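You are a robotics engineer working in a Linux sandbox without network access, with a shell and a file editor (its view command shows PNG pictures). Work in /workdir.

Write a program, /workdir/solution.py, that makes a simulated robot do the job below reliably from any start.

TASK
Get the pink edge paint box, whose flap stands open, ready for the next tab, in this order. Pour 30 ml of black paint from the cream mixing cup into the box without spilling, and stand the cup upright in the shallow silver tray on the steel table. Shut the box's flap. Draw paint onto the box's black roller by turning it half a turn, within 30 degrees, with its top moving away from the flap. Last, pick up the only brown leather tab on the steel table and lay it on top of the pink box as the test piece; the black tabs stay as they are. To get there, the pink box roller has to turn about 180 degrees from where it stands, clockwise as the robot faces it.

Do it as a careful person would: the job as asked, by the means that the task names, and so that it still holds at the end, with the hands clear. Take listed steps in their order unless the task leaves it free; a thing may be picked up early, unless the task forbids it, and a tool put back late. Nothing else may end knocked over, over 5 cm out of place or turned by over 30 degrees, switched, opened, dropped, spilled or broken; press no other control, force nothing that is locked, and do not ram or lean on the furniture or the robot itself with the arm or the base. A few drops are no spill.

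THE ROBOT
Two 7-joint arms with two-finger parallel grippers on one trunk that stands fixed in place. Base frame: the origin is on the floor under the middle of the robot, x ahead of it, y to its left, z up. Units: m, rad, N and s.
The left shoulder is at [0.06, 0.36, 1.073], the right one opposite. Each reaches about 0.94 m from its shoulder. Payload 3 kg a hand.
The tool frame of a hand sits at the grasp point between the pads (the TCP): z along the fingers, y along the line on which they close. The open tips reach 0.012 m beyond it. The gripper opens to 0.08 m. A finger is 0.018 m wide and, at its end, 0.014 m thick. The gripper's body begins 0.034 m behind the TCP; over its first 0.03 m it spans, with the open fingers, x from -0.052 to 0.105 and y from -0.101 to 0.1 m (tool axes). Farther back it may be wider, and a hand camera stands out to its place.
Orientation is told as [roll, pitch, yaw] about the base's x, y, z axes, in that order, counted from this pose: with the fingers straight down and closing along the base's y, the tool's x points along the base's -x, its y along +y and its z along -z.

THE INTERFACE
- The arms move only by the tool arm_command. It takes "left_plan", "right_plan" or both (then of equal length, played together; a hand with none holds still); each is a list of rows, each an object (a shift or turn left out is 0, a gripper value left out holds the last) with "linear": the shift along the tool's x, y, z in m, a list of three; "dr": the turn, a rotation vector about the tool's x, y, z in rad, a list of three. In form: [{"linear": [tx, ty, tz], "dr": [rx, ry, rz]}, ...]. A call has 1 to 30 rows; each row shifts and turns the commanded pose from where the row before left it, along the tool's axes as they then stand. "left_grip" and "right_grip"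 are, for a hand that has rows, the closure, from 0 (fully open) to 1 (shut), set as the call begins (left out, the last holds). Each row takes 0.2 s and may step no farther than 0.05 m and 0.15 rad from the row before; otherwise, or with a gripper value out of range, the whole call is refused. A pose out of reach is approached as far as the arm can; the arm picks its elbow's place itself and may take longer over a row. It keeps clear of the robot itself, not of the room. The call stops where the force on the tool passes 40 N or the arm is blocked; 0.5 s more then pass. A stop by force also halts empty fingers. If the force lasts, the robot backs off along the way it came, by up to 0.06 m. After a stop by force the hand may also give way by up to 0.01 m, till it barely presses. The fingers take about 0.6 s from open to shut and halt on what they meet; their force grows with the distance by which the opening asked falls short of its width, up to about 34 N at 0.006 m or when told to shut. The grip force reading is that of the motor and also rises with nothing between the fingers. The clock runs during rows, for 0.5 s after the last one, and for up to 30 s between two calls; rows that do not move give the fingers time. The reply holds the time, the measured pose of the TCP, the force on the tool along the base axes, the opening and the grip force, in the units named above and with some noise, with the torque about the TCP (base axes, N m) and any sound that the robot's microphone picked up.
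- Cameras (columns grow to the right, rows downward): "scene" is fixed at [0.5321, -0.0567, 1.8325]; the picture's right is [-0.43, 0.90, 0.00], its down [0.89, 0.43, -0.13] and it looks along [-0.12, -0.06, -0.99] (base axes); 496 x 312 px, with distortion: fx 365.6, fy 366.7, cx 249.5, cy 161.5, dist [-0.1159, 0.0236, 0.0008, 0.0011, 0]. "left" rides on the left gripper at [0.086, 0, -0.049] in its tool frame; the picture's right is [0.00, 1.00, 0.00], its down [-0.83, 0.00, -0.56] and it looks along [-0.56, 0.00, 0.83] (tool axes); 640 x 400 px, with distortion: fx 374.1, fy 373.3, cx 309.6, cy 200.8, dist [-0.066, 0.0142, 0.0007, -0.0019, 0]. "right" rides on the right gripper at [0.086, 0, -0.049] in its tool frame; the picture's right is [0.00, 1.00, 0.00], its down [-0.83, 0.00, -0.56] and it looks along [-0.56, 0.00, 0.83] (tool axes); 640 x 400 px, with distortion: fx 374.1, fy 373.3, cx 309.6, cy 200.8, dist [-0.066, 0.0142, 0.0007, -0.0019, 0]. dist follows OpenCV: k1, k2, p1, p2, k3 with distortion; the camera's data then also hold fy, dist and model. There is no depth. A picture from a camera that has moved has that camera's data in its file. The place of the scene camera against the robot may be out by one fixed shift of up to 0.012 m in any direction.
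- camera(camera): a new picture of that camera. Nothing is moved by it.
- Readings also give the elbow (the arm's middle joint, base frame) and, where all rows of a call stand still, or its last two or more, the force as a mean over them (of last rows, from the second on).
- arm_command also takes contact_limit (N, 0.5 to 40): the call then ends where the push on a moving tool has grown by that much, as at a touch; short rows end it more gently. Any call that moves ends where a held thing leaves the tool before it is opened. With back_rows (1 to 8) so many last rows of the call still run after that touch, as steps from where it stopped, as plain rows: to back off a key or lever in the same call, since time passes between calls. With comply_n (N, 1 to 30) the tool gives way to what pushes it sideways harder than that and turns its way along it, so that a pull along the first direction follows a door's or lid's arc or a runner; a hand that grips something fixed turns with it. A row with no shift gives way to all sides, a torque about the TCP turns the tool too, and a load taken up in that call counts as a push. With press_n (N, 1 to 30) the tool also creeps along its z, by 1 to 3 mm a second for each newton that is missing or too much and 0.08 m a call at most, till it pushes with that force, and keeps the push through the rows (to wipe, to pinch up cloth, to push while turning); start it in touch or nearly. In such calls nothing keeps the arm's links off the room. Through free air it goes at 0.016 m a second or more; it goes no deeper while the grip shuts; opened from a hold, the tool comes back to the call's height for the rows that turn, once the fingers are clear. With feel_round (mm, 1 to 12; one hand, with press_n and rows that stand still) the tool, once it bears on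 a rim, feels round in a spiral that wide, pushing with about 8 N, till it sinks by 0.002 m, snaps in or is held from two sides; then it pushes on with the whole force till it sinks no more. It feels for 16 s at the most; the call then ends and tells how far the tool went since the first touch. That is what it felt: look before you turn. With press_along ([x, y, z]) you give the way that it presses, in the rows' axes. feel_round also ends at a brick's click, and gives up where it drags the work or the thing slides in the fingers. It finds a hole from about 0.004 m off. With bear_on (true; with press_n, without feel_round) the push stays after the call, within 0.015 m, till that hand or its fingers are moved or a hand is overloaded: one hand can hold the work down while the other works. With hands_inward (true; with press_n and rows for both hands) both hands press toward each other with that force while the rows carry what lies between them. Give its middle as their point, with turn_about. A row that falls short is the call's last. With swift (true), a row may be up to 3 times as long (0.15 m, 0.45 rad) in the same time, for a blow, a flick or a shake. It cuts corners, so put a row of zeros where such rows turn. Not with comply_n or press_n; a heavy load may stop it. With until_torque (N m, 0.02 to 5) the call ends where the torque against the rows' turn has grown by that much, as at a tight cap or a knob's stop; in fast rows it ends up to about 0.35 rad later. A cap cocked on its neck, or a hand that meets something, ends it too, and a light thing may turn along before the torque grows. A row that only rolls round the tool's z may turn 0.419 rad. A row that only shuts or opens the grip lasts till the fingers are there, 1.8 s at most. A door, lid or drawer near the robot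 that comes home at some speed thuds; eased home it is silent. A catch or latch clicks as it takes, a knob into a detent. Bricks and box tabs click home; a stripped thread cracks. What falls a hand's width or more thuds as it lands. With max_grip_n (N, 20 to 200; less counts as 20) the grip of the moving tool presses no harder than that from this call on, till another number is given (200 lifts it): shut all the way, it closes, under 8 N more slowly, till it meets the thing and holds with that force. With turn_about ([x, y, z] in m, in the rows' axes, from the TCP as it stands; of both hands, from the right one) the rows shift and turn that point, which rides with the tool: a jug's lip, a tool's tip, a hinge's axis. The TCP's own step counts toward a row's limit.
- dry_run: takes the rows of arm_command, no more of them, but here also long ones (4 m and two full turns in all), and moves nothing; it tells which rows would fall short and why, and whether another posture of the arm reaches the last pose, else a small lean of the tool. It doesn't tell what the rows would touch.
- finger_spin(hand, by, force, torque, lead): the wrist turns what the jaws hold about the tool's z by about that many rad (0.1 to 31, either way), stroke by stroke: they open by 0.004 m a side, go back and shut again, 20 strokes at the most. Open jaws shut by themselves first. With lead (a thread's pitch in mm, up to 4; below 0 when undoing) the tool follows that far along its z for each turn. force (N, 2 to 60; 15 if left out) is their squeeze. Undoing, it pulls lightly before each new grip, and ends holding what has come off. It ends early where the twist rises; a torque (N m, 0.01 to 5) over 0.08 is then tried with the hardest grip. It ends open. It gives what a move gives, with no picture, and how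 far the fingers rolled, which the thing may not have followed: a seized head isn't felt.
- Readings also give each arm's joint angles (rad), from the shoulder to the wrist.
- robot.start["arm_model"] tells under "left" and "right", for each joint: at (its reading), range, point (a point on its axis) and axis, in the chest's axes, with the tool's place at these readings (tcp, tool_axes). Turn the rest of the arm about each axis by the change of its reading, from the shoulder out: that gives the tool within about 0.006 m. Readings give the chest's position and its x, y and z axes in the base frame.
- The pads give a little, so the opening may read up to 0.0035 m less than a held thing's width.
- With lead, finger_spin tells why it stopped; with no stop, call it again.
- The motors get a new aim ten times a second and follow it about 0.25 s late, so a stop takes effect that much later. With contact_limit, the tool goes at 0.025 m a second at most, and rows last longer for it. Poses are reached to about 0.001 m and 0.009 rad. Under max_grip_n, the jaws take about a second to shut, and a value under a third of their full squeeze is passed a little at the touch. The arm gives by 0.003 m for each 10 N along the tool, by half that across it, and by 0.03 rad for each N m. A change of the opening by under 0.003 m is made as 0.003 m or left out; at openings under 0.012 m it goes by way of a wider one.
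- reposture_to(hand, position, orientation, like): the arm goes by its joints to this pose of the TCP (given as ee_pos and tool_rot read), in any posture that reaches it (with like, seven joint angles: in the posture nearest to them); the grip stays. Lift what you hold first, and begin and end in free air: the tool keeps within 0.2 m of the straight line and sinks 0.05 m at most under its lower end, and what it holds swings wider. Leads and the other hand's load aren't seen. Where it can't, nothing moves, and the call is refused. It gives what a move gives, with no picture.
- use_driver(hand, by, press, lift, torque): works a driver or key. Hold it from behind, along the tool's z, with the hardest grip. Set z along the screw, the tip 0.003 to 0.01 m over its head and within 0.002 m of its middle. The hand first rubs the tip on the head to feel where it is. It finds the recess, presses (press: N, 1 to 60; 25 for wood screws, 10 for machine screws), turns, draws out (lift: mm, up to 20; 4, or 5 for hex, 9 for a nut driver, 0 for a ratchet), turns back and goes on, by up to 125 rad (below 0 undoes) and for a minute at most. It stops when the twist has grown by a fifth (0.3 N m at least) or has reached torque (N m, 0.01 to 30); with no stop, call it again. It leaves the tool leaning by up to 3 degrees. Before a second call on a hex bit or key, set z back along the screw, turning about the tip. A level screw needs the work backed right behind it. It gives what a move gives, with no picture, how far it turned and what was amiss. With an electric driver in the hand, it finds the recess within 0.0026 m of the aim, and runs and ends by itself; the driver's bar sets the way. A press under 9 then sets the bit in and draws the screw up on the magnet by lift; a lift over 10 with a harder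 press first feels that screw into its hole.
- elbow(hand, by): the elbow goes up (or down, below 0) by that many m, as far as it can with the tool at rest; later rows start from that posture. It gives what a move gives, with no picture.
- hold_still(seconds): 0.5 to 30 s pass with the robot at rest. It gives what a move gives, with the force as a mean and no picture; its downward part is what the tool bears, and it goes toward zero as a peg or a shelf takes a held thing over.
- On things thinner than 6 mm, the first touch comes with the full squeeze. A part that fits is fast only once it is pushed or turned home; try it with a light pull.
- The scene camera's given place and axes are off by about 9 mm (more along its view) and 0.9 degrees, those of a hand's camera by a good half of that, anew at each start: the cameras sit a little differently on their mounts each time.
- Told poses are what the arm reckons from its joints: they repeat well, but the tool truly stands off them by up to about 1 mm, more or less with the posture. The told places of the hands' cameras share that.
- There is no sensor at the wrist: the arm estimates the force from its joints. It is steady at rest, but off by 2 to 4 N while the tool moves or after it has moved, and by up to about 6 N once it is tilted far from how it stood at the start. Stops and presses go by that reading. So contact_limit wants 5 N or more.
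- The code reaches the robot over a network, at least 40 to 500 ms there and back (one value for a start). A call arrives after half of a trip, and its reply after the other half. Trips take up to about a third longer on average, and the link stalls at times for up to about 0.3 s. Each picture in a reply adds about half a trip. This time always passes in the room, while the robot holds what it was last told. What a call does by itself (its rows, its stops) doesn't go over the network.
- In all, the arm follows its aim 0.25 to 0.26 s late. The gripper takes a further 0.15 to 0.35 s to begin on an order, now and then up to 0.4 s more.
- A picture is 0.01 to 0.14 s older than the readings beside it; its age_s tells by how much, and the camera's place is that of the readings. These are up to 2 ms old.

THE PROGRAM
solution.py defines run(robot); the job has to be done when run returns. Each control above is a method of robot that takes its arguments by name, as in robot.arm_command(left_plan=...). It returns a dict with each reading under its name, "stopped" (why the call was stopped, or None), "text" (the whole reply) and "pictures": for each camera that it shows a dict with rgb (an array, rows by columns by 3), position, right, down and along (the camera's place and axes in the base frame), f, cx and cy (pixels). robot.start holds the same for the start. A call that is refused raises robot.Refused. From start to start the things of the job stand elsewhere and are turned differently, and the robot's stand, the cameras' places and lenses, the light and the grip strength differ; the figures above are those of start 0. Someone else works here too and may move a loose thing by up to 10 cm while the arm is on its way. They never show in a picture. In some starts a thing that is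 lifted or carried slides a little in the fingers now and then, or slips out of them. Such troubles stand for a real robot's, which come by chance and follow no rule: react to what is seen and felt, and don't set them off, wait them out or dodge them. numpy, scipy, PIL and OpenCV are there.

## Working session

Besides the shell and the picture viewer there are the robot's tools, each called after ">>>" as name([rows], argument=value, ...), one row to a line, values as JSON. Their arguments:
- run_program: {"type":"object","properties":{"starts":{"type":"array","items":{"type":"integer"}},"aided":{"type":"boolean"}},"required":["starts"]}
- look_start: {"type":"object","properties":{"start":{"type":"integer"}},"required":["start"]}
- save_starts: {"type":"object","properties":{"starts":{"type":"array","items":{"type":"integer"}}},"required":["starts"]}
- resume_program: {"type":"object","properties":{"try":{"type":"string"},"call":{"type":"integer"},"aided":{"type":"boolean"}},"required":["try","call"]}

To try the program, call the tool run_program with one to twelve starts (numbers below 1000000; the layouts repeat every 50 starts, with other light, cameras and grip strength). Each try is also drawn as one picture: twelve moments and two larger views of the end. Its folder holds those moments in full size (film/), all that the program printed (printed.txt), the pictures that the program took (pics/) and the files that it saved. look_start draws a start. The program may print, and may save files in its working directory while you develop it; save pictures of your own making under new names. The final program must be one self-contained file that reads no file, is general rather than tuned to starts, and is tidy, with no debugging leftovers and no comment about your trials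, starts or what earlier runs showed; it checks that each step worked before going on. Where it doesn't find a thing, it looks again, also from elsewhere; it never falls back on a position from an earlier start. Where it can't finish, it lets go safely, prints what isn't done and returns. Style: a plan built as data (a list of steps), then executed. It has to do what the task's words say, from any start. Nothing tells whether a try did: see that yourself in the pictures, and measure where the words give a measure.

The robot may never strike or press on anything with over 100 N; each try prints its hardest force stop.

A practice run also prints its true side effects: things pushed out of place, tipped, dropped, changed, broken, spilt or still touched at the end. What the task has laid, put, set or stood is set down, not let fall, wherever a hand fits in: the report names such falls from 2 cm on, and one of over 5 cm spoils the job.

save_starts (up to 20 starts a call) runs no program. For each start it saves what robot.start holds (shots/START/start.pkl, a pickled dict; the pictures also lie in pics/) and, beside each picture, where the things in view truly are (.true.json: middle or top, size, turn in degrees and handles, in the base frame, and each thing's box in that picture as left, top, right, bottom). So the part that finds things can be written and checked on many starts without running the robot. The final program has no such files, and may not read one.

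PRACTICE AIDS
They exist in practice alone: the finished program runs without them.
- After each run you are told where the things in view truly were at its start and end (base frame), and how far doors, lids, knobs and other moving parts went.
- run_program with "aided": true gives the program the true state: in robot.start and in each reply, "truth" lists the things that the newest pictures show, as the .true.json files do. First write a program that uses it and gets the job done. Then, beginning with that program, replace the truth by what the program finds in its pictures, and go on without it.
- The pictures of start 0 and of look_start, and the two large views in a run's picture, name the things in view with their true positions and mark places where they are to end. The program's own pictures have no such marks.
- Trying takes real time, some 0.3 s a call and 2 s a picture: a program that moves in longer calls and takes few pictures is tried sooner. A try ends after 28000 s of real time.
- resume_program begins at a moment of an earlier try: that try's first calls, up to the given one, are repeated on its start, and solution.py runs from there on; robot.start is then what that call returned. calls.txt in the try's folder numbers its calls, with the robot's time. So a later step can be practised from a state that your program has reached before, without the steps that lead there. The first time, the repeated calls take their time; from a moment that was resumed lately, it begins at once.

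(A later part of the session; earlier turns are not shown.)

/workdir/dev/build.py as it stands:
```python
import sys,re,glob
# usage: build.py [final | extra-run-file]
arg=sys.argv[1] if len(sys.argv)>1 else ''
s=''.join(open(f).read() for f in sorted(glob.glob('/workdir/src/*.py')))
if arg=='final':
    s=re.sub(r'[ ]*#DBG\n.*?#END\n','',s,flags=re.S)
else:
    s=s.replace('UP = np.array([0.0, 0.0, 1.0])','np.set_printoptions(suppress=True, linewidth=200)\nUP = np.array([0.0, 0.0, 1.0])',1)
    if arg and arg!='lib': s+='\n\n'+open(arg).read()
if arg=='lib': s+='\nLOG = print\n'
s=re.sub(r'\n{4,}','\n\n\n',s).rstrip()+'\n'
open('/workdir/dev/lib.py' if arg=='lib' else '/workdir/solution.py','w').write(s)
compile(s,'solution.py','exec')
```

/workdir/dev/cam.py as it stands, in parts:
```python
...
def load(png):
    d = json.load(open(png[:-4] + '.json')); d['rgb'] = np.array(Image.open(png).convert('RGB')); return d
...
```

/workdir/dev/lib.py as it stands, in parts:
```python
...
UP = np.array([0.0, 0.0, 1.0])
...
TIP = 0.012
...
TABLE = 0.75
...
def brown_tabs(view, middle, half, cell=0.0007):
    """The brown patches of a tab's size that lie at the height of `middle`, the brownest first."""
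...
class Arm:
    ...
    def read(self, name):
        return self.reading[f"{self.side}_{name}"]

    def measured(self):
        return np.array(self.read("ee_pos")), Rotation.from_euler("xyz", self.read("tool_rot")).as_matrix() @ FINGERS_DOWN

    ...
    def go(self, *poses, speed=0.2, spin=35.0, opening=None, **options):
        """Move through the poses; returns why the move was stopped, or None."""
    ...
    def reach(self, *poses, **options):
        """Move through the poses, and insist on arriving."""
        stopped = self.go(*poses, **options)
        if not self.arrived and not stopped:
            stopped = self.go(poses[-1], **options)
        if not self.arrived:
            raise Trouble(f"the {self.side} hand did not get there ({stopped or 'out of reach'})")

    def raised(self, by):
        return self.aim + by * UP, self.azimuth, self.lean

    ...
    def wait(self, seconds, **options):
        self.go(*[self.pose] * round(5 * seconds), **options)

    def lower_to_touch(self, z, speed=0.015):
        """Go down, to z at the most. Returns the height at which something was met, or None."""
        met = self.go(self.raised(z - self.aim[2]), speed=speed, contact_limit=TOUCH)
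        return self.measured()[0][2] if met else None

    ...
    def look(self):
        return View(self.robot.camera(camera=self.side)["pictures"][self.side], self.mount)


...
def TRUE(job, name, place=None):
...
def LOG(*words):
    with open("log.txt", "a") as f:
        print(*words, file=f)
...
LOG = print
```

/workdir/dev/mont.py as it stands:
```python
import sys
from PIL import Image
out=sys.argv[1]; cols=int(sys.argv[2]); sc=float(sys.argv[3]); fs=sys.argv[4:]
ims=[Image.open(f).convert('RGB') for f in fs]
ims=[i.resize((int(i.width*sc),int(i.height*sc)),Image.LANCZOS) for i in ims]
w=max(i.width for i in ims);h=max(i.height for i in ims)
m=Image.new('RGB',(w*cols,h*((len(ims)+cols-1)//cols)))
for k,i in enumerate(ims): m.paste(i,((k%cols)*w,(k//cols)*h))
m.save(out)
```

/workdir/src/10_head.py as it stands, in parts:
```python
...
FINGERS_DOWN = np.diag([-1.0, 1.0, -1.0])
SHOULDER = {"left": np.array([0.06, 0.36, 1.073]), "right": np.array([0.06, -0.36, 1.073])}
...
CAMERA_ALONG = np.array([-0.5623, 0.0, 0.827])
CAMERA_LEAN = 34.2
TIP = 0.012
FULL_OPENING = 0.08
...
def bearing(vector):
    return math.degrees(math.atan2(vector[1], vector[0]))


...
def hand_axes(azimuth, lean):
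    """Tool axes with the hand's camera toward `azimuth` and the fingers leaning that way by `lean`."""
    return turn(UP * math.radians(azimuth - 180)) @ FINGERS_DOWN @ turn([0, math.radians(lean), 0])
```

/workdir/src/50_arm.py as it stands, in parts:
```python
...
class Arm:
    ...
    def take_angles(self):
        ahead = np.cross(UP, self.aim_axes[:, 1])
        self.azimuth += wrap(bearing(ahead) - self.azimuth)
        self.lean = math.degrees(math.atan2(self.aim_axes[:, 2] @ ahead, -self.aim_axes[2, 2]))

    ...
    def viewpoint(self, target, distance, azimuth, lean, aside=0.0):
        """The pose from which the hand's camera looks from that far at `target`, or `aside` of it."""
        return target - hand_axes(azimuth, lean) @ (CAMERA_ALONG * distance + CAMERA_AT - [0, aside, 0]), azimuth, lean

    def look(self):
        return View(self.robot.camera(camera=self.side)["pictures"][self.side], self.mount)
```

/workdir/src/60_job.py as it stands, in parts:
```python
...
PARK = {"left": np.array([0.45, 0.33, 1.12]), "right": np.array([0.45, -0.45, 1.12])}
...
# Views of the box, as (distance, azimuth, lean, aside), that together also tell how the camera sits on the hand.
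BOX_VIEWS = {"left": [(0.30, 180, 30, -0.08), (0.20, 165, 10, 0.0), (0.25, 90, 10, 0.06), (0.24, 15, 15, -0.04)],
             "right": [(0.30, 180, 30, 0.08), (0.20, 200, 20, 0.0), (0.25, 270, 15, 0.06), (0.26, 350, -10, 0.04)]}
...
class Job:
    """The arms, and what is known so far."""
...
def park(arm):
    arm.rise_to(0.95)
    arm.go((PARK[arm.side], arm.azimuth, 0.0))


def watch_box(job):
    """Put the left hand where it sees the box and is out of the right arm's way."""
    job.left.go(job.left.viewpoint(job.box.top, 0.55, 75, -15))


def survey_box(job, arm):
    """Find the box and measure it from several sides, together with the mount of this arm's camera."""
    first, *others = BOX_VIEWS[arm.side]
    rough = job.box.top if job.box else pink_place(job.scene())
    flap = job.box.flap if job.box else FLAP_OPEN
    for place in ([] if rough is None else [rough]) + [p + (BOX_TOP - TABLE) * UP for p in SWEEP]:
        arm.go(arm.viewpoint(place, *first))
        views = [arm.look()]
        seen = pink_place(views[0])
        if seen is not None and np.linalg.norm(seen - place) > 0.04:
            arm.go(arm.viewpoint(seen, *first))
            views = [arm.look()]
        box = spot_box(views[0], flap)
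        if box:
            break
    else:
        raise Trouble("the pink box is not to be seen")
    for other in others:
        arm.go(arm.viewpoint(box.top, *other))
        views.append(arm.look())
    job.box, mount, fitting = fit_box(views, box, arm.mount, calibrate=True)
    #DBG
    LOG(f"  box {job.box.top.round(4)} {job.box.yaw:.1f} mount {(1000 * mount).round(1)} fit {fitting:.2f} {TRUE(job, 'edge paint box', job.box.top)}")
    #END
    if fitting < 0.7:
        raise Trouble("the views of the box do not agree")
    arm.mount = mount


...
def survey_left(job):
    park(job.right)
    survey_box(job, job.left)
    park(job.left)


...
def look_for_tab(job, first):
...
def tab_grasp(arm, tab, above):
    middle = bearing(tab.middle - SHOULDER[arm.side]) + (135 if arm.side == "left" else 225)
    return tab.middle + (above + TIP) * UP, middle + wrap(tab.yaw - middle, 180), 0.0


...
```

View /workdir/runs/014_start0/film.png

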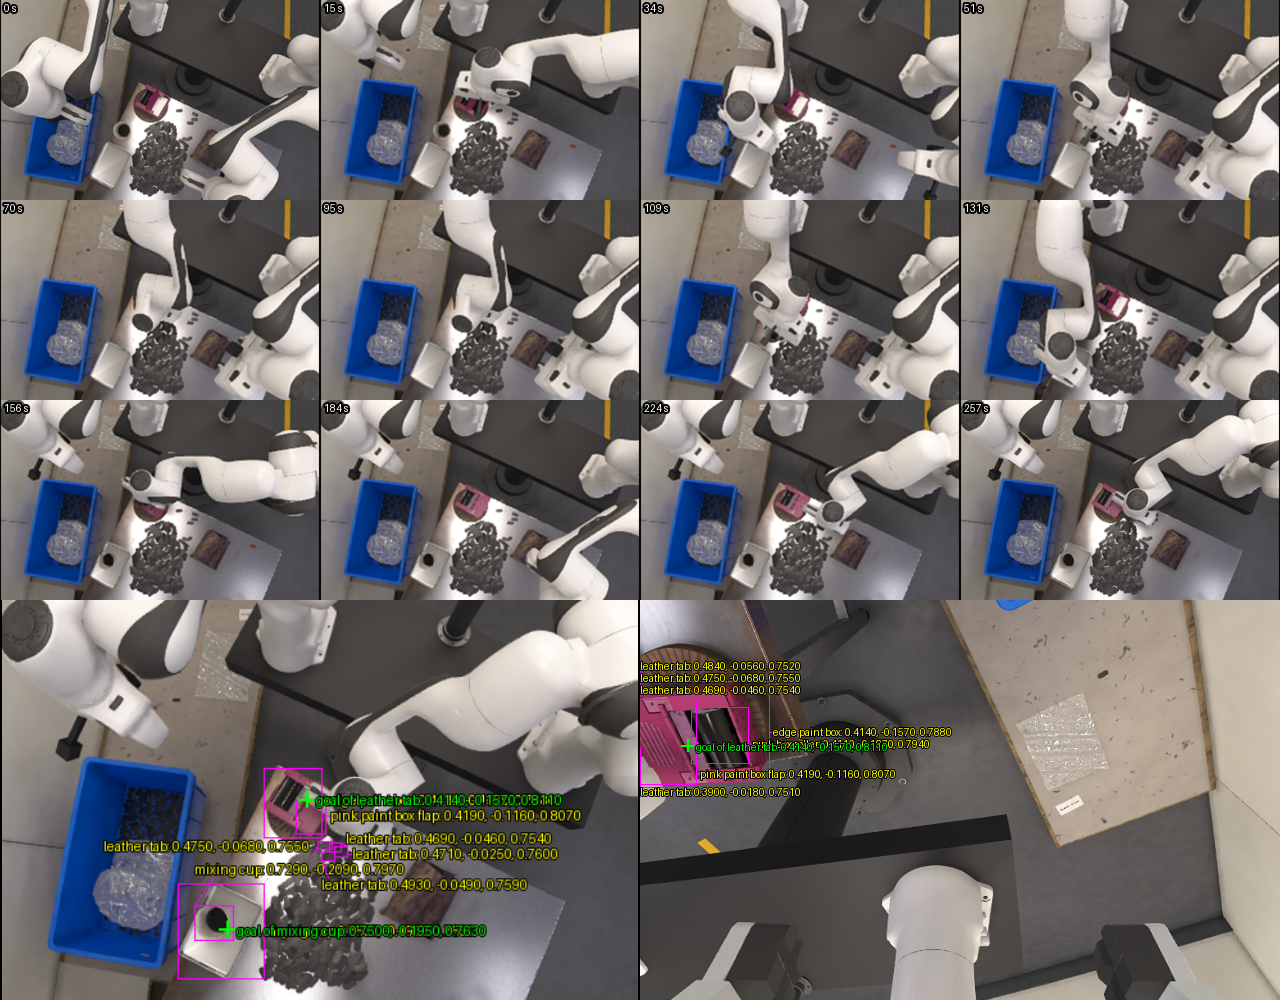

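```bash
cd /workdir && cat > dev/x_pinch.py <<'E'
def run(robot):
    job = Job(robot); arm = job.left
    survey_left(job)
    tab = look_for_tab(job, [])
    for n, (dz, op, grip, cross) in enumerate([(.0002, 0, 20, 0), (-.0004, 0, 20, 0), (-.001, 0, 20, 0), (-.0004, .0152, 200, 0), (-.0004, .0145, 200, 0), (-.0004, 0, 200, 0), (-.0004, 0, 20, 1), (.0002, .0152, 200, 0)]):
        arm.reach(tab_grasp(arm, tab, 0.06), opening=0.027 + .016 * cross, max_grip_n=grip)
        seen = brown_tabs(arm.look(), tab.middle, 0.12)
        tab = seen[0] if seen else look_for_tab(job, [tab.middle])
        g = replace(tab, yaw=tab.yaw + 90 * cross)
        arm.reach(tab_grasp(arm, g, 0.06), tab_grasp(arm, g, 0.005), speed=0.08)
        met = arm.lower_to_touch(TABLE + TIP - 0.004, speed=0.005)
        arm.go(arm.raised(dz))
        f0 = arm.read('contact_force'); z0 = arm.read('ee_pos')[2]
        arm.wait(1.6, opening=op)
        out = f"V{n} dz {dz} op {op} grip {grip} cross {cross} met {met} z {z0} F {f0} -> op {arm.read('opening')} gf {arm.read('gripper_force')} |"
        arm.go(arm.raised(0.008), speed=0.02)
        cv2.imwrite(f'v{n}a.png', arm.look().rgb[..., ::-1])
        p = arm.pose
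        for k in range(6):
            s = arm.go((p[0] + [0.0, -0.05, 0], p[1] + 12, 0.0), p, (p[0] + [0.04, 0, 0], p[1] - 12, 0.0), p, speed=0.15)
            out += f" {arm.read('opening')}"
            if s or arm.read('opening') < .009: out += ' LOST'; break
        out += TRUE(job, 'leather tab', arm.measured()[0] - TIP * UP)
        cv2.imwrite(f'v{n}b.png', arm.look().rgb[..., ::-1])
        print(out)
        arm.go(p); arm.go(arm.raised(-0.007), speed=.02); arm.wait(1.0, opening=0.027 + .016 * cross); arm.go(arm.raised(.02))
E
python dev/build.py dev/x_pinch.py
```

```text
(no output)
```

>>> run_program(starts=[0], aided=true)

```text
start 0: the program crashed; ended at 86 s after 57 calls; force stops 0; side effects: none; picture: runs/015_start0/film.png
truly, at the start (base frame, m): mixing cup middle [0.584, -0.207, 0.795], turned 48.0 degrees; edge paint box middle [0.41, -0.144, 0.788], turned -95.0 degrees; drying tray middle [0.75, -0.195, 0.758], turned 0.0 degrees; pink paint box flap middle [0.41, -0.145, 0.838], turned to 115.0 degrees (shut 0.0, open 115.0); pink box roller middle [0.408, -0.174, 0.794], turned to 0.0 degrees (shut 0.0, open 360.0); leather tab middle [0.622, 0.09, 0.758], turned -68.0 degrees; leather tab middle [0.595, 0.08, 0.758], turned -39.0 degrees; leather tab middle [0.611, 0.09, 0.756], turned 33.0 degrees; leather tab middle [0.569, 0.092, 0.758], turned 1.0 degrees; leather tab middle [0.689, 0.126, 0.758], turned -51.0 degrees; leather tab middle [0.672, 0.112, 0.756], turned -4.0 degrees; leather tab middle [0.644, 0.098, 0.754], turned 14.0 degrees; leather tab middle [0.677, 0.121, 0.755], turned 25.0 degrees; leather tab middle [0.612, 0.094, 0.752], turned 7.0 degrees; leather tab middle [0.576, 0.096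, 0.753], turned 3.0 degrees; leather tab middle [0.566, 0.082, 0.756], turned -33.0 degrees
truly, at the end (base frame, m): mixing cup middle [0.584, -0.207, 0.795], turned 48.0 degrees; edge paint box middle [0.41, -0.144, 0.788], turned -95.0 degrees; drying tray middle [0.75, -0.195, 0.758], turned 0.0 degrees; pink paint box flap middle [0.41, -0.145, 0.838], turned to 115.0 degrees (shut 0.0, open 115.0); pink box roller middle [0.408, -0.174, 0.794], turned to 0.0 degrees (shut 0.0, open 360.0); leather tab middle [0.689, 0.126, 0.758], turned -51.0 degrees; leather tab middle [0.716, 0.124, 0.756], turned -36.0 degrees; leather tab middle [0.692, 0.101, 0.759], turned 30.0 degrees; leather tab middle [0.677, 0.121, 0.755], turned 25.0 degrees; leather tab middle [0.672, 0.112, 0.756], turned -4.0 degrees; leather tab middle [0.734, 0.121, 0.757], turned -33.0 degrees; leather tab middle [0.704, 0.137, 0.752], turned -19.0 degrees; leather tab middle [0.706, 0.102, 0.756], turned -8.0 degrees; leather tab middle [0.725, 0.119, 0.754], turned 8.0 degrees; leather tab middle [0.707, 0.115, 0.752], turned -55.0 degrees; leather tab middle [0.68, 0.101, 0.754], turned 22.0 degrees
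truly, parts that move: pink paint box flap turns from 0 (shut) to 115 (open) degrees: 115 at the start, 115 to 115 on the way, 115 at the end; pink box roller turns from 0 (shut) to 360 (open) degrees: 0 at the start, 0 to 0 on the way, 0 at the end
[ WARN:0@41.354] global loadsave.cpp:1063 imwrite_ Unsupported depth image for selected encoder is fallbacked to CV_8U.
V0 dz 0.0002 op 0 grip 20 cross 0 met 0.7624 z 0.7623 F [-0.6, -1.0, 1.8] -> op 0.0144 gf 18.4 | 0.0144 0.0144 0.0144 0.0 LOSTTRUE err [25.2  0.2  7.4] yaw 109.0 tilt 0
V1 dz -0.0004 op 0 grip 20 cross 0 met 0.7624 z 0.7624 F [-0.6, 0.1, 1.7] -> op 0.0144 gf 17.7 | 0.0091 LOSTTRUE err [-2.9  1.7  0.1] yaw 110.0 tilt 81
Traceback (most recent call last):
  File "solution.py", line 1151, in run
    tab = seen[0] if seen else look_for_tab(job, [tab.middle])
                               ~~~~~~~~~~~~^^^^^^^^^^^^^^^^^^^
  File "solution.py", line 1033, in look_for_tab
    raise Trouble("the brown tab is not to be seen")
<run_path>.Trouble: the brown tab is not to be seen
```

```bash
cd /workdir && python - <<'E'
from PIL import Image
import glob
fs=sorted(glob.glob('runs/015_start0/v*.png'))
m=Image.new('RGB',(1500,1000))
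for k,f in enumerate(fs):
    i=Image.open(f).crop((240,280,390,380)); i=i.resize((750,500),Image.BICUBIC); m.paste(i,((k%2)*750,(k//2)*500))
m.save('tmp/m.png')
E
tail -22 runs/015_start0/log.txt | cut -c1-170
```

```text
l t=57.5 [0.4051 0.3676 0.758 ] az 108 ln 0.0 err [ 0.2 -0.5  4.4] 0.2 F [-0.8, 0.1, 1.6] op 0.027 q [-0.2   0.3   0.06  2.82 -0.47  0.03 -0.93] MISS stopped in row 10 (l
l t=58.4 [0.4053 0.3671 0.762 ] az 108 ln -0.1 err [0.  0.  0.4] 0.2 F [-0.6, 0.1, 1.7] op 0.027 q [-0.2   0.3   0.06  2.82 -0.47  0.03 -0.93] 
l t=60.8 [0.4053 0.3671 0.7622] az 108 ln -0.1 err [0.1 0.  0.2] 0.2 F [-0.4, 0.6, 1.6] op 0.0144 q [-0.2   0.3   0.06  2.82 -0.47  0.03 -0.93] 
l t=62.1 [0.4053 0.3671 0.7703] az 108 ln -0.1 err [-0.2 -0.2 -0.4] 0.2 F [-1.8, -0.3, -0.7] op 0.0144 q [-0.24  0.27  0.1   2.83 -0.45  0.06 -0.94] 
l t=64.9 [0.4052 0.367  0.7701] az 108 ln -0.1 err [-0.1 -0.3 -0. ] 0.2 F [0.5, -0.3, 0.7] op 0.0091 q [-0.24  0.27  0.1   2.83 -0.46  0.05 -0.94] MISS stopped in row 8 (
l t=66.7 [0.4052 0.367  0.7701] az 108 ln -0.1 err [ 0.1 -0.1 -0. ] 0.2 F [0.5, -0.3, 0.6] op 0.0011 q [-0.24  0.27  0.11  2.83 -0.46  0.05 -0.94] 
l t=67.9 [0.4053 0.367  0.7631] az 108 ln -0.1 err [ 0.4 -0.1  6.6] 0.2 F [-3.5, 1.0, 22.7] op 0.0015 q [-0.24  0.27  0.1   2.83 -0.47  0.05 -0.93] MISS None
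l t=70.0 [0.4057 0.3669 0.7697] az 108 ln -0.2 err [-0.4  1.  -7. ] 0.3 F [-0.8, -0.9, 1.7] op 0.0274 q [-0.22  0.3   0.07  2.82 -0.48  0.04 -0.93] MISS None
l t=71.0 [0.4053 0.3679 0.7827] az 108 ln -0.3 err [-0.4 -1.1  0.5] 0.2 F [0.1, -1.2, -0.1] op 0.0274 q [-0.32  0.21  0.19  2.85 -0.42  0.09 -0.97] 
l t=72.1 [0.4053 0.3676 0.824 ] az 108 ln 0.0 err [-0.1 -0.   0.1] 0.2 F [0.1, -0.6, -1.0] op 0.0274 q [-0.52  0.03  0.48  2.89 -0.07  0.22 -1.22] 
  tabs []
l t=73.7 [0.4053 0.3676 0.9   ] az 108 ln 0.0 err [ 0.  -0.2 -0.2] 0.3 F [-0.3, -0.1, 0.1] op 0.0274 q [-0.43 -0.3   0.47  2.89  0.26  0.53 -1.45] 
l t=76.4 [0.4256 0.3641 1.0655] az 170 ln 30.0 err [ 1.6 -0.6  0.7] 0.3 F [-0.4, -1.4, 1.0] op 0.0274 q [-0.75 -0.29  0.74  2.27  0.06  1.59 -0.27] 
  tabs []
l t=78.6 [0.5107 0.2114 1.0655] az 170 ln 30.0 err [-0.2  0.  -0.8] 0.4 F [-0.3, -1.2, 0.1] op 0.0274 q [-0.57  0.19  0.92  1.89 -0.05  1.66  0.21] 
  tabs []
l t=81.2 [ 0.5107 -0.0286  1.0655] az 170 ln 30.0 err [ 0.3  0.1 -0.3] 0.3 F [-0.1, -1.2, 1.0] op 0.0274 q [-0.04  0.66  0.93  1.4  -0.18  1.74  0.72] 
  tabs []
l t=84.3 [0.7307 0.2114 1.0655] az 170 ln 30.0 err [-38.  -40.5   0.2] 0.5 F [0.8, -1.7, 1.2] op 0.0274 q [ 0.14  1.09  0.58  0.38 -0.41  2.23  0.21] MISS None
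  tabs []
l t=85.8 [ 0.7307 -0.0286  1.0655] az 170 ln 30.0 err [-39.2 196.6   0.6] 0.4 F [0.2, -1.0, 1.2] op 0.0274 q [ 0.14  1.09  0.58  0.39 -0.4   2.23  0.22] MISS None
  tabs []
```

View /workdir/tmp/m.png

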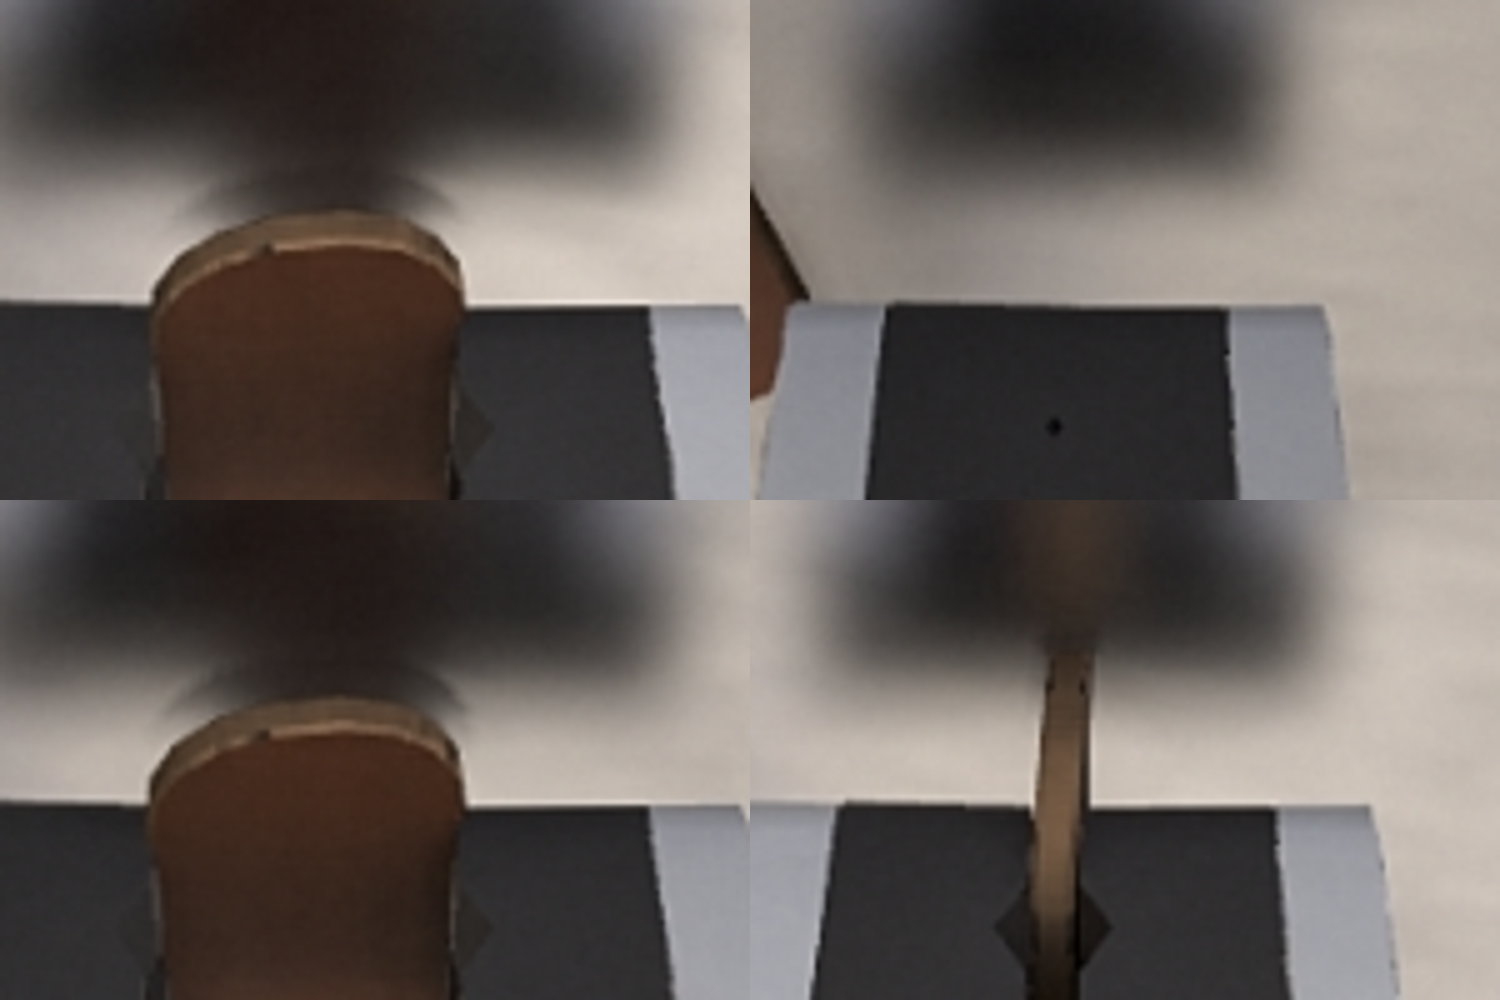

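```bash
cd /workdir && python - <<'E'
s=open('dev/x_pinch.py').read()
import re
s=re.sub(r'enumerate\(\[.*\]\):','enumerate([(-.0004, .0156, 200, 0), (-.0004, .0152, 200, 0), (-.0004, 0, 20, 1), (-.0004, .0302, 200, 1), (-.0004, .0148, 200, 0)]):',s)
s=s.replace("arm.look().rgb[..., ::-1]","arm.look().rgb[..., ::-1].astype(np.uint8)").replace("range(6)","range(10)")
s=s.replace("        arm.go(p); arm.go(arm.raised(-0.007)","        arm.go(p); arm.go(arm.raised(-0.007 * ('LOST' not in out))")
open('dev/x_pinch.py','w').write(s)
E
python dev/build.py dev/x_pinch.py
```

```text
(no output)
```

>>> run_program(starts=[9], aided=true)

```text
start 9: the program crashed; ended at 17 s after 19 calls; force stops 0; side effects: none; picture: runs/016_start9/film.png
truly, at the start (base frame, m): mixing cup middle [0.65, -0.194, 0.795], turned -23.0 degrees; edge paint box middle [0.46, -0.144, 0.788], turned -95.0 degrees; drying tray middle [0.8, -0.195, 0.758], turned 0.0 degrees; pink paint box flap middle [0.46, -0.145, 0.838], turned to 115.0 degrees (shut 0.0, open 115.0); pink box roller middle [0.458, -0.174, 0.794], turned to 0.0 degrees (shut 0.0, open 360.0); leather tab middle [0.498, 0.35, 0.751], turned 128.0 degrees; wiping rag middle [0.536, 0.193, 0.76], its own corners [[0.457, 0.237, 0.759], [0.462, 0.141, 0.762], [0.61, 0.12, 0.757], [0.602, 0.213, 0.76]], 39% lying open; leather tab middle [0.619, 0.092, 0.758], turned 1.0 degrees; leather tab middle [0.599, 0.126, 0.751], turned -45.0 degrees; leather tab middle [0.582, 0.08, 0.754], turned 33.0 degrees; leather tab middle [0.616, 0.082, 0.756], turned -33.0 degrees; leather tab middle [0.609, 0.073, 0.757], turned 5.0 degrees; leather tab middle [0.57, 0.075, 0.752], turned 75.0 degrees; leather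 tab middle [0.626, 0.097, 0.753], turned 3.0 degrees; leather tab middle [0.539, 0.078, 0.751], turned -40.0 degrees; leather tab middle [0.616, 0.076, 0.754], turned 3.0 degrees
truly, at the end (base frame, m): mixing cup middle [0.65, -0.194, 0.795], turned -23.0 degrees; edge paint box middle [0.46, -0.144, 0.788], turned -95.0 degrees; drying tray middle [0.8, -0.195, 0.758], turned 0.0 degrees; pink paint box flap middle [0.46, -0.145, 0.838], turned to 115.0 degrees (shut 0.0, open 115.0); pink box roller middle [0.458, -0.174, 0.794], turned to 0.0 degrees (shut 0.0, open 360.0); leather tab middle [0.498, 0.35, 0.751], turned 128.0 degrees; leather tab middle [0.56, -0.094, 0.761], turned 11.0 degrees; round bamboo stand middle [0.474, -0.148, 0.759], turned -90.0 degrees; leather tab middle [0.573, -0.096, 0.759], turned -12.0 degrees; leather tab middle [0.544, -0.086, 0.755], turned -35.0 degrees; leather tab middle [0.584, -0.114, 0.753], turned -30.0 degrees; leather tab middle [0.568, -0.085, 0.757], turned -88.0 degrees; leather tab middle [0.57, -0.103, 0.753], turned 18.0 degrees; leather tab middle [0.566, -0.073, 0.759], turned -11.0 degrees; leather tab middle [0.579, -0.069, 0.761], turned -36.0 degrees; leather tab middle [0.575, -0.086, 0.755], turned -127.0 degrees
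truly, parts that move: pink paint box flap turns from 0 (shut) to 115 (open) degrees: 115 at the start, 115 to 115 on the way, 115 at the end; pink box roller turns from 0 (shut) to 360 (open) degrees: 0 at the start, 0 to 0 on the way, 0 at the end
Traceback (most recent call last):
  File "solution.py", line 1147, in run
    tab = look_for_tab(job, [])
  File "solution.py", line 1033, in look_for_tab
    raise Trouble("the brown tab is not to be seen")
<run_path>.Trouble: the brown tab is not to be seen
```

```bash
cd /workdir && cut -c1-190 runs/016_start9/log.txt; python dev/mont.py tmp/m.png 3 0.6 runs/016_start9/pics/*left.png
```

```text
r t=1.9 [ 0.45 -0.45  1.12] az 180 ln 0.0 err [1.2 0.6 0.2] 0.0 F [1.1, 0.7, 0.7] op 0.08 q [-0.1  -0.49 -0.11  2.43 -0.06  1.2  -0.18] 
l t=6.0 [ 0.4733 -0.2363  1.0218] az 180 ln 30.0 err [-1.9  1.1 -0.4] 0.3 F [1.0, 1.4, -0.7] op 0.08 q [ 0.7   1.14  0.54  0.47 -0.04  1.89  1.01] 
l t=7.5 [ 0.4593 -0.1446  0.9272] az 165 ln 10.0 err [ 12.7 -79.5  81.6] 21.8 F [1.4, 0.2, -1.4] op 0.08 q [ 0.81  1.31  0.49  0.12 -0.09  2.04  0.95] MISS None
l t=9.1 [ 0.525  -0.1197  0.9728] az 90 ln 10.0 err [-37.6 -77.6  26.7] 65.3 F [0.6, 0.3, 0.0] op 0.08 q [ 0.83  1.3   0.47  0.12 -0.27  2.09  0.49] MISS None
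l t=10.4 [ 0.4629 -0.1052  0.9651] az 15 ln 15.0 err [ 23.2 -86.2  32. ] 128.8 F [1.3, -0.8, 1.2] op 0.08 q [ 0.84  1.31  0.57  0.1  -0.44  2.12  0.31] MISS None
  box [ 0.4603 -0.143   0.808 ] -4.9 mount [ 3.4 -4.5 15.8  3.  12.   5.7] fit 0.97 TRUE err [ 0.3  1.  20. ] yaw -95.0 tilt 0
l t=11.8 [0.45 0.33 1.12] az 144 ln 0.0 err [  37.2 -520.2 -121.6] 22.6 F [0.4, -0.4, 0.4] op 0.08 q [ 0.84  1.31  0.66  0.11 -0.52  2.12  0.31] MISS None
l t=12.7 [0.5606 0.2134 1.0655] az 170 ln 30.0 err [ -72.3 -401.7  -65.7] 27.1 F [1.0, 1.0, -0.9] op 0.08 q [ 0.83  1.31  0.75  0.11 -0.61  2.13  0.32] MISS None
  tabs []
l t=14.0 [ 0.5606 -0.0266  1.0655] az 170 ln 30.0 err [ -67.2 -154.4  -63.5] 25.7 F [-0.1, 0.0, 0.3] op 0.08 q [ 0.8   1.31  0.89  0.12 -0.74  2.14  0.34] MISS None
  tabs []
l t=15.2 [0.7806 0.2134 1.0655] az 170 ln 30.0 err [-274.6 -380.5  -59.9] 24.6 F [1.7, 0.3, -0.8] op 0.08 q [ 0.77  1.32  1.1   0.11 -0.95  2.17  0.34] MISS None
  tabs []
l t=16.8 [ 0.7806 -0.0266  1.0655] az 170 ln 30.0 err [-246.4 -124.6  -53.4] 22.2 F [0.9, 1.2, -0.4] op 0.08 q [ 0.58  1.23  1.05  0.39 -0.8   2.09  0.43] MISS None
  tabs []
```

View /workdir/tmp/m.png

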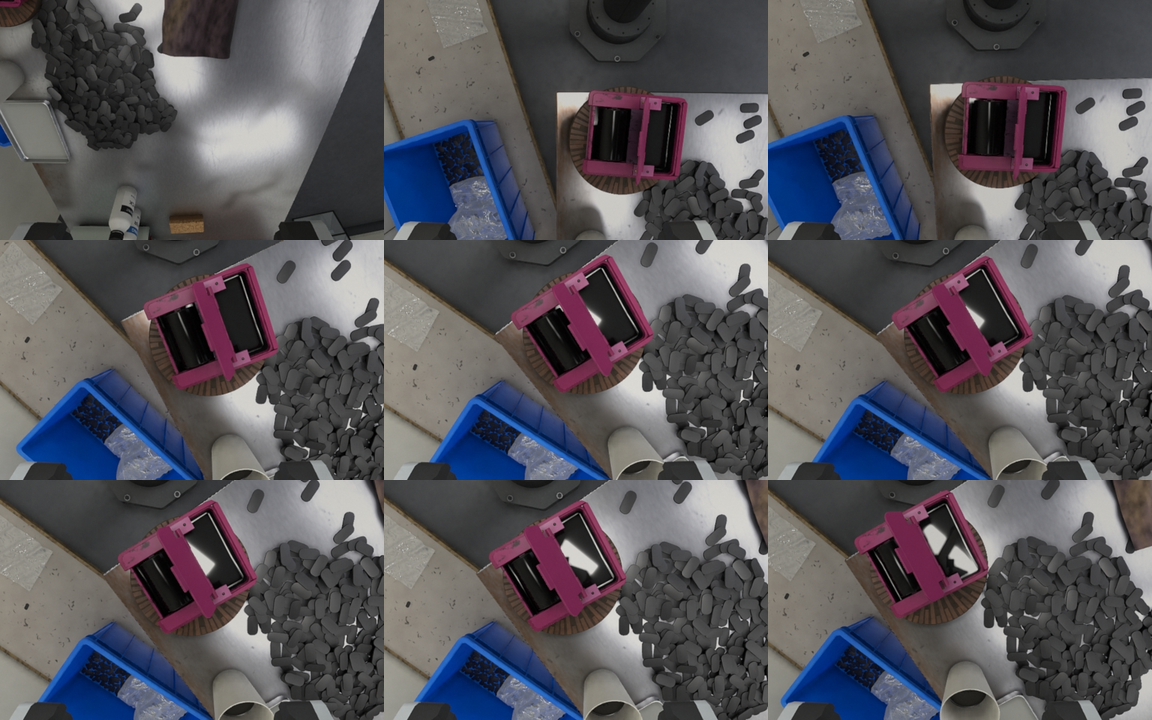

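```bash
cd /workdir && python - <<'E'
s=open('src/50_arm.py').read()
s=s.replace('''    def look(self):''','''    def stretch(self, pose):
        """The way from the shoulder to the wrist at a pose."""
        along = hand_axes(*pose[1:])[:, 2]
        way = pose[0] - HAND_LENGTH * along - SHOULDER[self.side]
        sideways = way - along * (way @ along)
        return way - WRIST_OFFSET * sideways / np.linalg.norm(sideways)

    def roam(self, pose):
        """Take the empty hand through free air to a pose, or as near as the arm gets with ease."""
        way = self.stretch(pose)
        length = np.linalg.norm(way)
        pose = (pose[0] + way * [1, 1, 0] * (np.clip(length, *EASY_STRETCH) - length) * length / (way[:2] @ way[:2]), *pose[1:])
        if not self.go(pose) and not self.arrived:
            self.unwind(pose)

    def unwind(self, pose):
        """Go by the joints, in an easy posture, to over a pose, and down to it."""
        place, azimuth, lean = np.array([*pose[0][:2], max(pose[0][2], 1.05)]), *pose[1:]
        turned = Rotation.from_matrix(hand_axes(azimuth, lean) @ FINGERS_DOWN).as_euler("xyz")
        swing = bearing(place - SHOULDER[self.side])
        like = [math.radians(abs(swing)), 0.0, 0.0, 2.0, 0.0, 1.2, 0.0]
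        #DBG
        LOG("  UNWIND")
        #END
        self.reading = self.robot.reposture_to(hand=self.side, position=place.tolist(), orientation=turned.tolist(), like=like)
        self.aim, self.aim_axes = self.measured()
        self.azimuth = azimuth
        self.take_angles()
        self.go(pose)

    def look(self):''')
open('src/50_arm.py','w').write(s)
s=open('src/10_head.py').read()
s=s.replace('CAMERA_LEAN = 34.2\n','HAND_LENGTH, WRIST_OFFSET = 0.21, 0.088\nEASY_STRETCH = (0.24, 0.68)\n')
open('src/10_head.py','w').write(s)
s=open('src/60_job.py').read()
s=s.replace('arm.go(arm.viewpoint(','arm.roam(arm.viewpoint(').replace('job.left.go(job.left.viewpoint(','job.left.roam(job.left.viewpoint(').replace('arm.go((PARK','arm.roam((PARK')
s=s.replace('[(0.30, 180, 30, -0.08), (0.20, 165, 10, 0.0)','[(0.30, 180, 20, 0.08), (0.20, 165, 10, 0.0)')
open('src/60_job.py','w').write(s)
E
python dev/build.py dev/x_pinch.py; python - <<'E'
import pickle,numpy as np
np.set_printoptions(suppress=True,precision=3)
st=pickle.load(open('/workdir/shots/0/start.pkl','rb'))
for h in('left','right'):
    m=st['arm_model'][h]; print(h,{k:v for k,v in m.items() if k!='joints'})
    for j in m['joints']: print(j)
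E
```

```text
left {'at': [0.25988, 0.11589, 0.10105, 1.89839, -0.01309, 1.12766, 0.36495], 'range': [[-2.86234, 2.86234], [-1.72788, 1.72788], [-2.86234, 2.86234], [0.10472, 3.03687], [-2.86234, 2.86234], [-0.57596, 3.12414], [-3.64774, 2.07694]], 'point': [[0.06, 0.36, 0.0], [0.06, 0.36, 0.0], [0.0953, 0.3506, 0.3139], [0.172, 0.3216, 0.3044], [0.5294, 0.1858, 0.2143], [0.5294, 0.1858, 0.2143], [0.6116, 0.1544, 0.1074]], 'axis': [[0.0, 0.0, -1.0], [0.257, 0.9664, 0.0], [-0.1118, 0.0297, -0.9933], [0.3525, 0.9357, -0.0117], [-0.8437, 0.3232, 0.4286], [0.3578, 0.9338, 0.0002], [-0.0003, -0.0001, 1.0]], 'slides': [False, False, False, False, False, False, False], 'tcp': [0.6116, 0.1544, 0.0074], 'tool_axes': [[-1.0, 0.001, -0.0003], [0.001, 1.0, 0.0001], [0.0003, 0.0001, -1.0]]}Traceback (most recent call last):
  File "<stdin>", line 6, in <module>
KeyError: 'joints'
```

>>> run_program(starts=[9], aided=true)

```text
start 9: the program ran to its end; ended at 220 s after 128 calls; force stops 1, the hardest at 40 N; side effects: none; picture: runs/017_start9/film.png
truly, at the start (base frame, m): mixing cup middle [0.65, -0.194, 0.795], turned -23.0 degrees; edge paint box middle [0.46, -0.144, 0.788], turned -95.0 degrees; drying tray middle [0.8, -0.195, 0.758], turned 0.0 degrees; pink paint box flap middle [0.46, -0.145, 0.838], turned to 115.0 degrees (shut 0.0, open 115.0); pink box roller middle [0.458, -0.174, 0.794], turned to 0.0 degrees (shut 0.0, open 360.0); leather tab middle [0.498, 0.35, 0.751], turned 128.0 degrees; wiping rag middle [0.536, 0.193, 0.76], its own corners [[0.457, 0.237, 0.759], [0.462, 0.141, 0.762], [0.61, 0.12, 0.757], [0.602, 0.213, 0.76]], 39% lying open; leather tab middle [0.619, 0.092, 0.758], turned 1.0 degrees;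 leather tab middle [0.599, 0.126, 0.751], turned -45.0 degrees; leather tab middle [0.582, 0.08, 0.754], turned 33.0 degrees; leather tab middle [0.616, 0.082, 0.756], turned -33.0 degrees; leather tab middle [0.609, 0.073, 0.757], turned 5.0 degrees; leather tab middle [0.57, 0.075, 0.752], turned 75.0 degrees; leather tab middle [0.626, 0.097, 0.753], turned 3.0 degrees; leather tab middle [0.539, 0.078, 0.751], turned -40.0 degrees; leather tab middle [0.616, 0.076, 0.754], turned 3.0 degrees
truly, at the end (base frame, m): mixing cup middle [0.65, -0.194, 0.795], turned -23.0 degrees; edge paint box middle [0.46, -0.144, 0.788], turned -95.0 degrees; drying tray middle [0.8, -0.195, 0.758], turned 0.0 degrees; pink paint box flap middle [0.46, -0.145, 0.838], turned to 115.0 degrees (shut 0.0, open 115.0); pink box roller middle [0.458, -0.174, 0.794], turned to 0.0 degrees (shut 0.0, open 360.0); leather tab middle [0.514, 0.353, 0.751], turned 124.0 degrees; wiping rag middle [0.536, 0.193, 0.76], its own corners [[0.457, 0.237, 0.759], [0.462, 0.141, 0.762], [0.61, 0.12, 0.757], [0.602, 0.213, 0.76]], 39% lying open; leather tab middle [0.619, 0.092, 0.758], turned 1.0 degrees; leather tab middle [0.582, 0.08, 0.754], turned 33.0 degrees; leather tab middle [0.547, 0.064, 0.753], turned -79.0 degrees; leather tab middle [0.609, 0.073, 0.757], turned 5.0 degrees; leather tab middle [0.446, 0.064, 0.751], turned -66.0 degrees; leather tab middle [0.645, 0.08, 0.758], turned -39.0 degrees; leather tab middle [0.47, 0.053, 0.751], turned -68.0 degrees; leather tab middle [0.565, 0.052, 0.751], turned -96.0 degrees; leather tab middle [0.672, 0.09, 0.758], turned -68.0 degrees
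truly, parts that move: pink paint box flap turns from 0 (shut) to 115 (open) degrees: 115 at the start, 115 to 115 on the way, 115 at the end; pink box roller turns from 0 (shut) to 360 (open) degrees: 0 at the start, 0 to 0 on the way, 0 at the end
V0 dz -0.0004 op 0.0156 grip 200 cross 0 met 0.7627 z 0.7626 F [-1.3, 2.0, 5.2] -> op 0.016 gf 0.2 | 0.016 0.016 0.016 0.016 0.016 0.016 0.016 0.016 0.016 0.016TRUE err [-1.1  1.2  8. ] yaw 128.0 tilt 0
V1 dz -0.0004 op 0.0152 grip 200 cross 0 met 0.7626 z 0.7626 F [1.2, 0.9, 0.2] -> op 0.0154 gf 2.7 | 0.0154 0.0154 0.0154 0.0154 0.015 0.015 0.015 0.015 0.015 0.015TRUE err [-14.7   1.3   7.9] yaw 124.0 tilt 0
V2 dz -0.0004 op 0 grip 20 cross 1 met 0.7627 z 0.7629 F [0.0, -0.1, 0.7] -> op 0.0304 gf 20.1 | 0.0304 0.0304 0.0304 0.0304 0.0304 0.0304 0.0304 0.0304 0.0304 0.0304TRUE err [ 1.2  1.  -3.6] yaw 124.0 tilt 2
V3 dz -0.0004 op 0.0302 grip 200 cross 1 met 0.7627 z 0.7627 F [0.3, 0.9, 0.9] -> op 0.0349 gf 0.0 | 0.0352 0.0352 0.0352 0.0352 0.0352 0.0352 0.0352 0.0352 0.0352 0.0352TRUE err [0.8 0.9 7.5] yaw 125.0 tilt 0
V4 dz -0.0004 op 0.0148 grip 200 cross 0 met 0.7626 z 0.7626 F [-0.1, 1.7, 0.8] -> op 0.0147 gf 9.7 | 0.0147 0.0147 0.0147 0.0147 0.0147 0.0147 0.0147 0.0147 0.0147 0.0147TRUE err [-0.3  1.1 -2.7] yaw 124.0 tilt 15
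```

```bash
cd /workdir && python - <<'E'
from PIL import Image
fs=[f'runs/017_start9/v{n}{k}.png' for n in (2,4) for k in 'ab']
m=Image.new('RGB',(1400,600))
for k,f in enumerate(fs):
    i=Image.open(f).crop((180,280,460,400)); i=i.resize((700,300),Image.BICUBIC); m.paste(i,((k%2)*700,(k//2)*300))
m.save('tmp/m.png')
E
grep -n "MISS" runs/017_start9/log.txt | cut -c1-250
```

```text
13:l t=29.8 [0.4978 0.3512 0.758 ] az 128 ln 0.0 err [ 0.  -0.6  4.7] 0.2 F [0.9, 1.3, 1.3] op 0.0269 q [-0.41  0.44  0.32  2.53 -0.6   0.24 -0.44] MISS stopped in row 9 (left hand): the force on the tool changed by as much as was asked; the c
34:l t=66.8 [0.4987 0.3514 0.758 ] az 127 ln 0.0 err [-0.3  0.1  4.6] 0.3 F [1.4, 0.8, 0.0] op 0.0269 q [-0.44  0.44  0.34  2.52 -0.61  0.24 -0.44] MISS stopped in row 9 (left hand): the force on the tool changed by as much as was asked; the c
55:l t=106.8 [0.5146 0.3523 0.758 ] az 214 ln 0.0 err [0.4 0.4 4.7] 0.3 F [0.0, 0.0, 1.6] op 0.0429 q [-0.21  0.43  0.17  2.5  -0.3   0.22  0.84] MISS stopped in row 9 (left hand): the force on the tool changed by as much as was asked; the c
76:l t=148.5 [0.5142 0.3528 0.758 ] az 214 ln 0.0 err [-0.4  0.4  4.7] 0.2 F [0.2, 0.9, 0.9] op 0.0435 q [-0.25  0.44  0.2   2.5  -0.36  0.24  0.87] MISS stopped in row 10 (left hand): the force on the tool changed by as much as was asked; the 
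78:l t=150.3 [0.5138 0.3532 0.7625] az 214 ln 0.2 err [0.3 0.2 0.2] 0.2 F [0.4, 1.2, 1.7] op 0.0349 q [-0.24  0.44  0.19  2.49 -0.36  0.23  0.88] MISS stopped in row 1 (left hand): the force on the tool passed its limit at 40 N (the readings
97:l t=186.9 [0.5134 0.3546 0.758 ] az 124 ln 0.0 err [-0.   0.1  4.6] 0.3 F [0.2, 1.5, 0.7] op 0.0272 q [-0.54  0.48  0.43  2.46 -0.72  0.3  -0.43] MISS stopped in row 9 (left hand): the force on the tool changed by as much as was asked; the c
```

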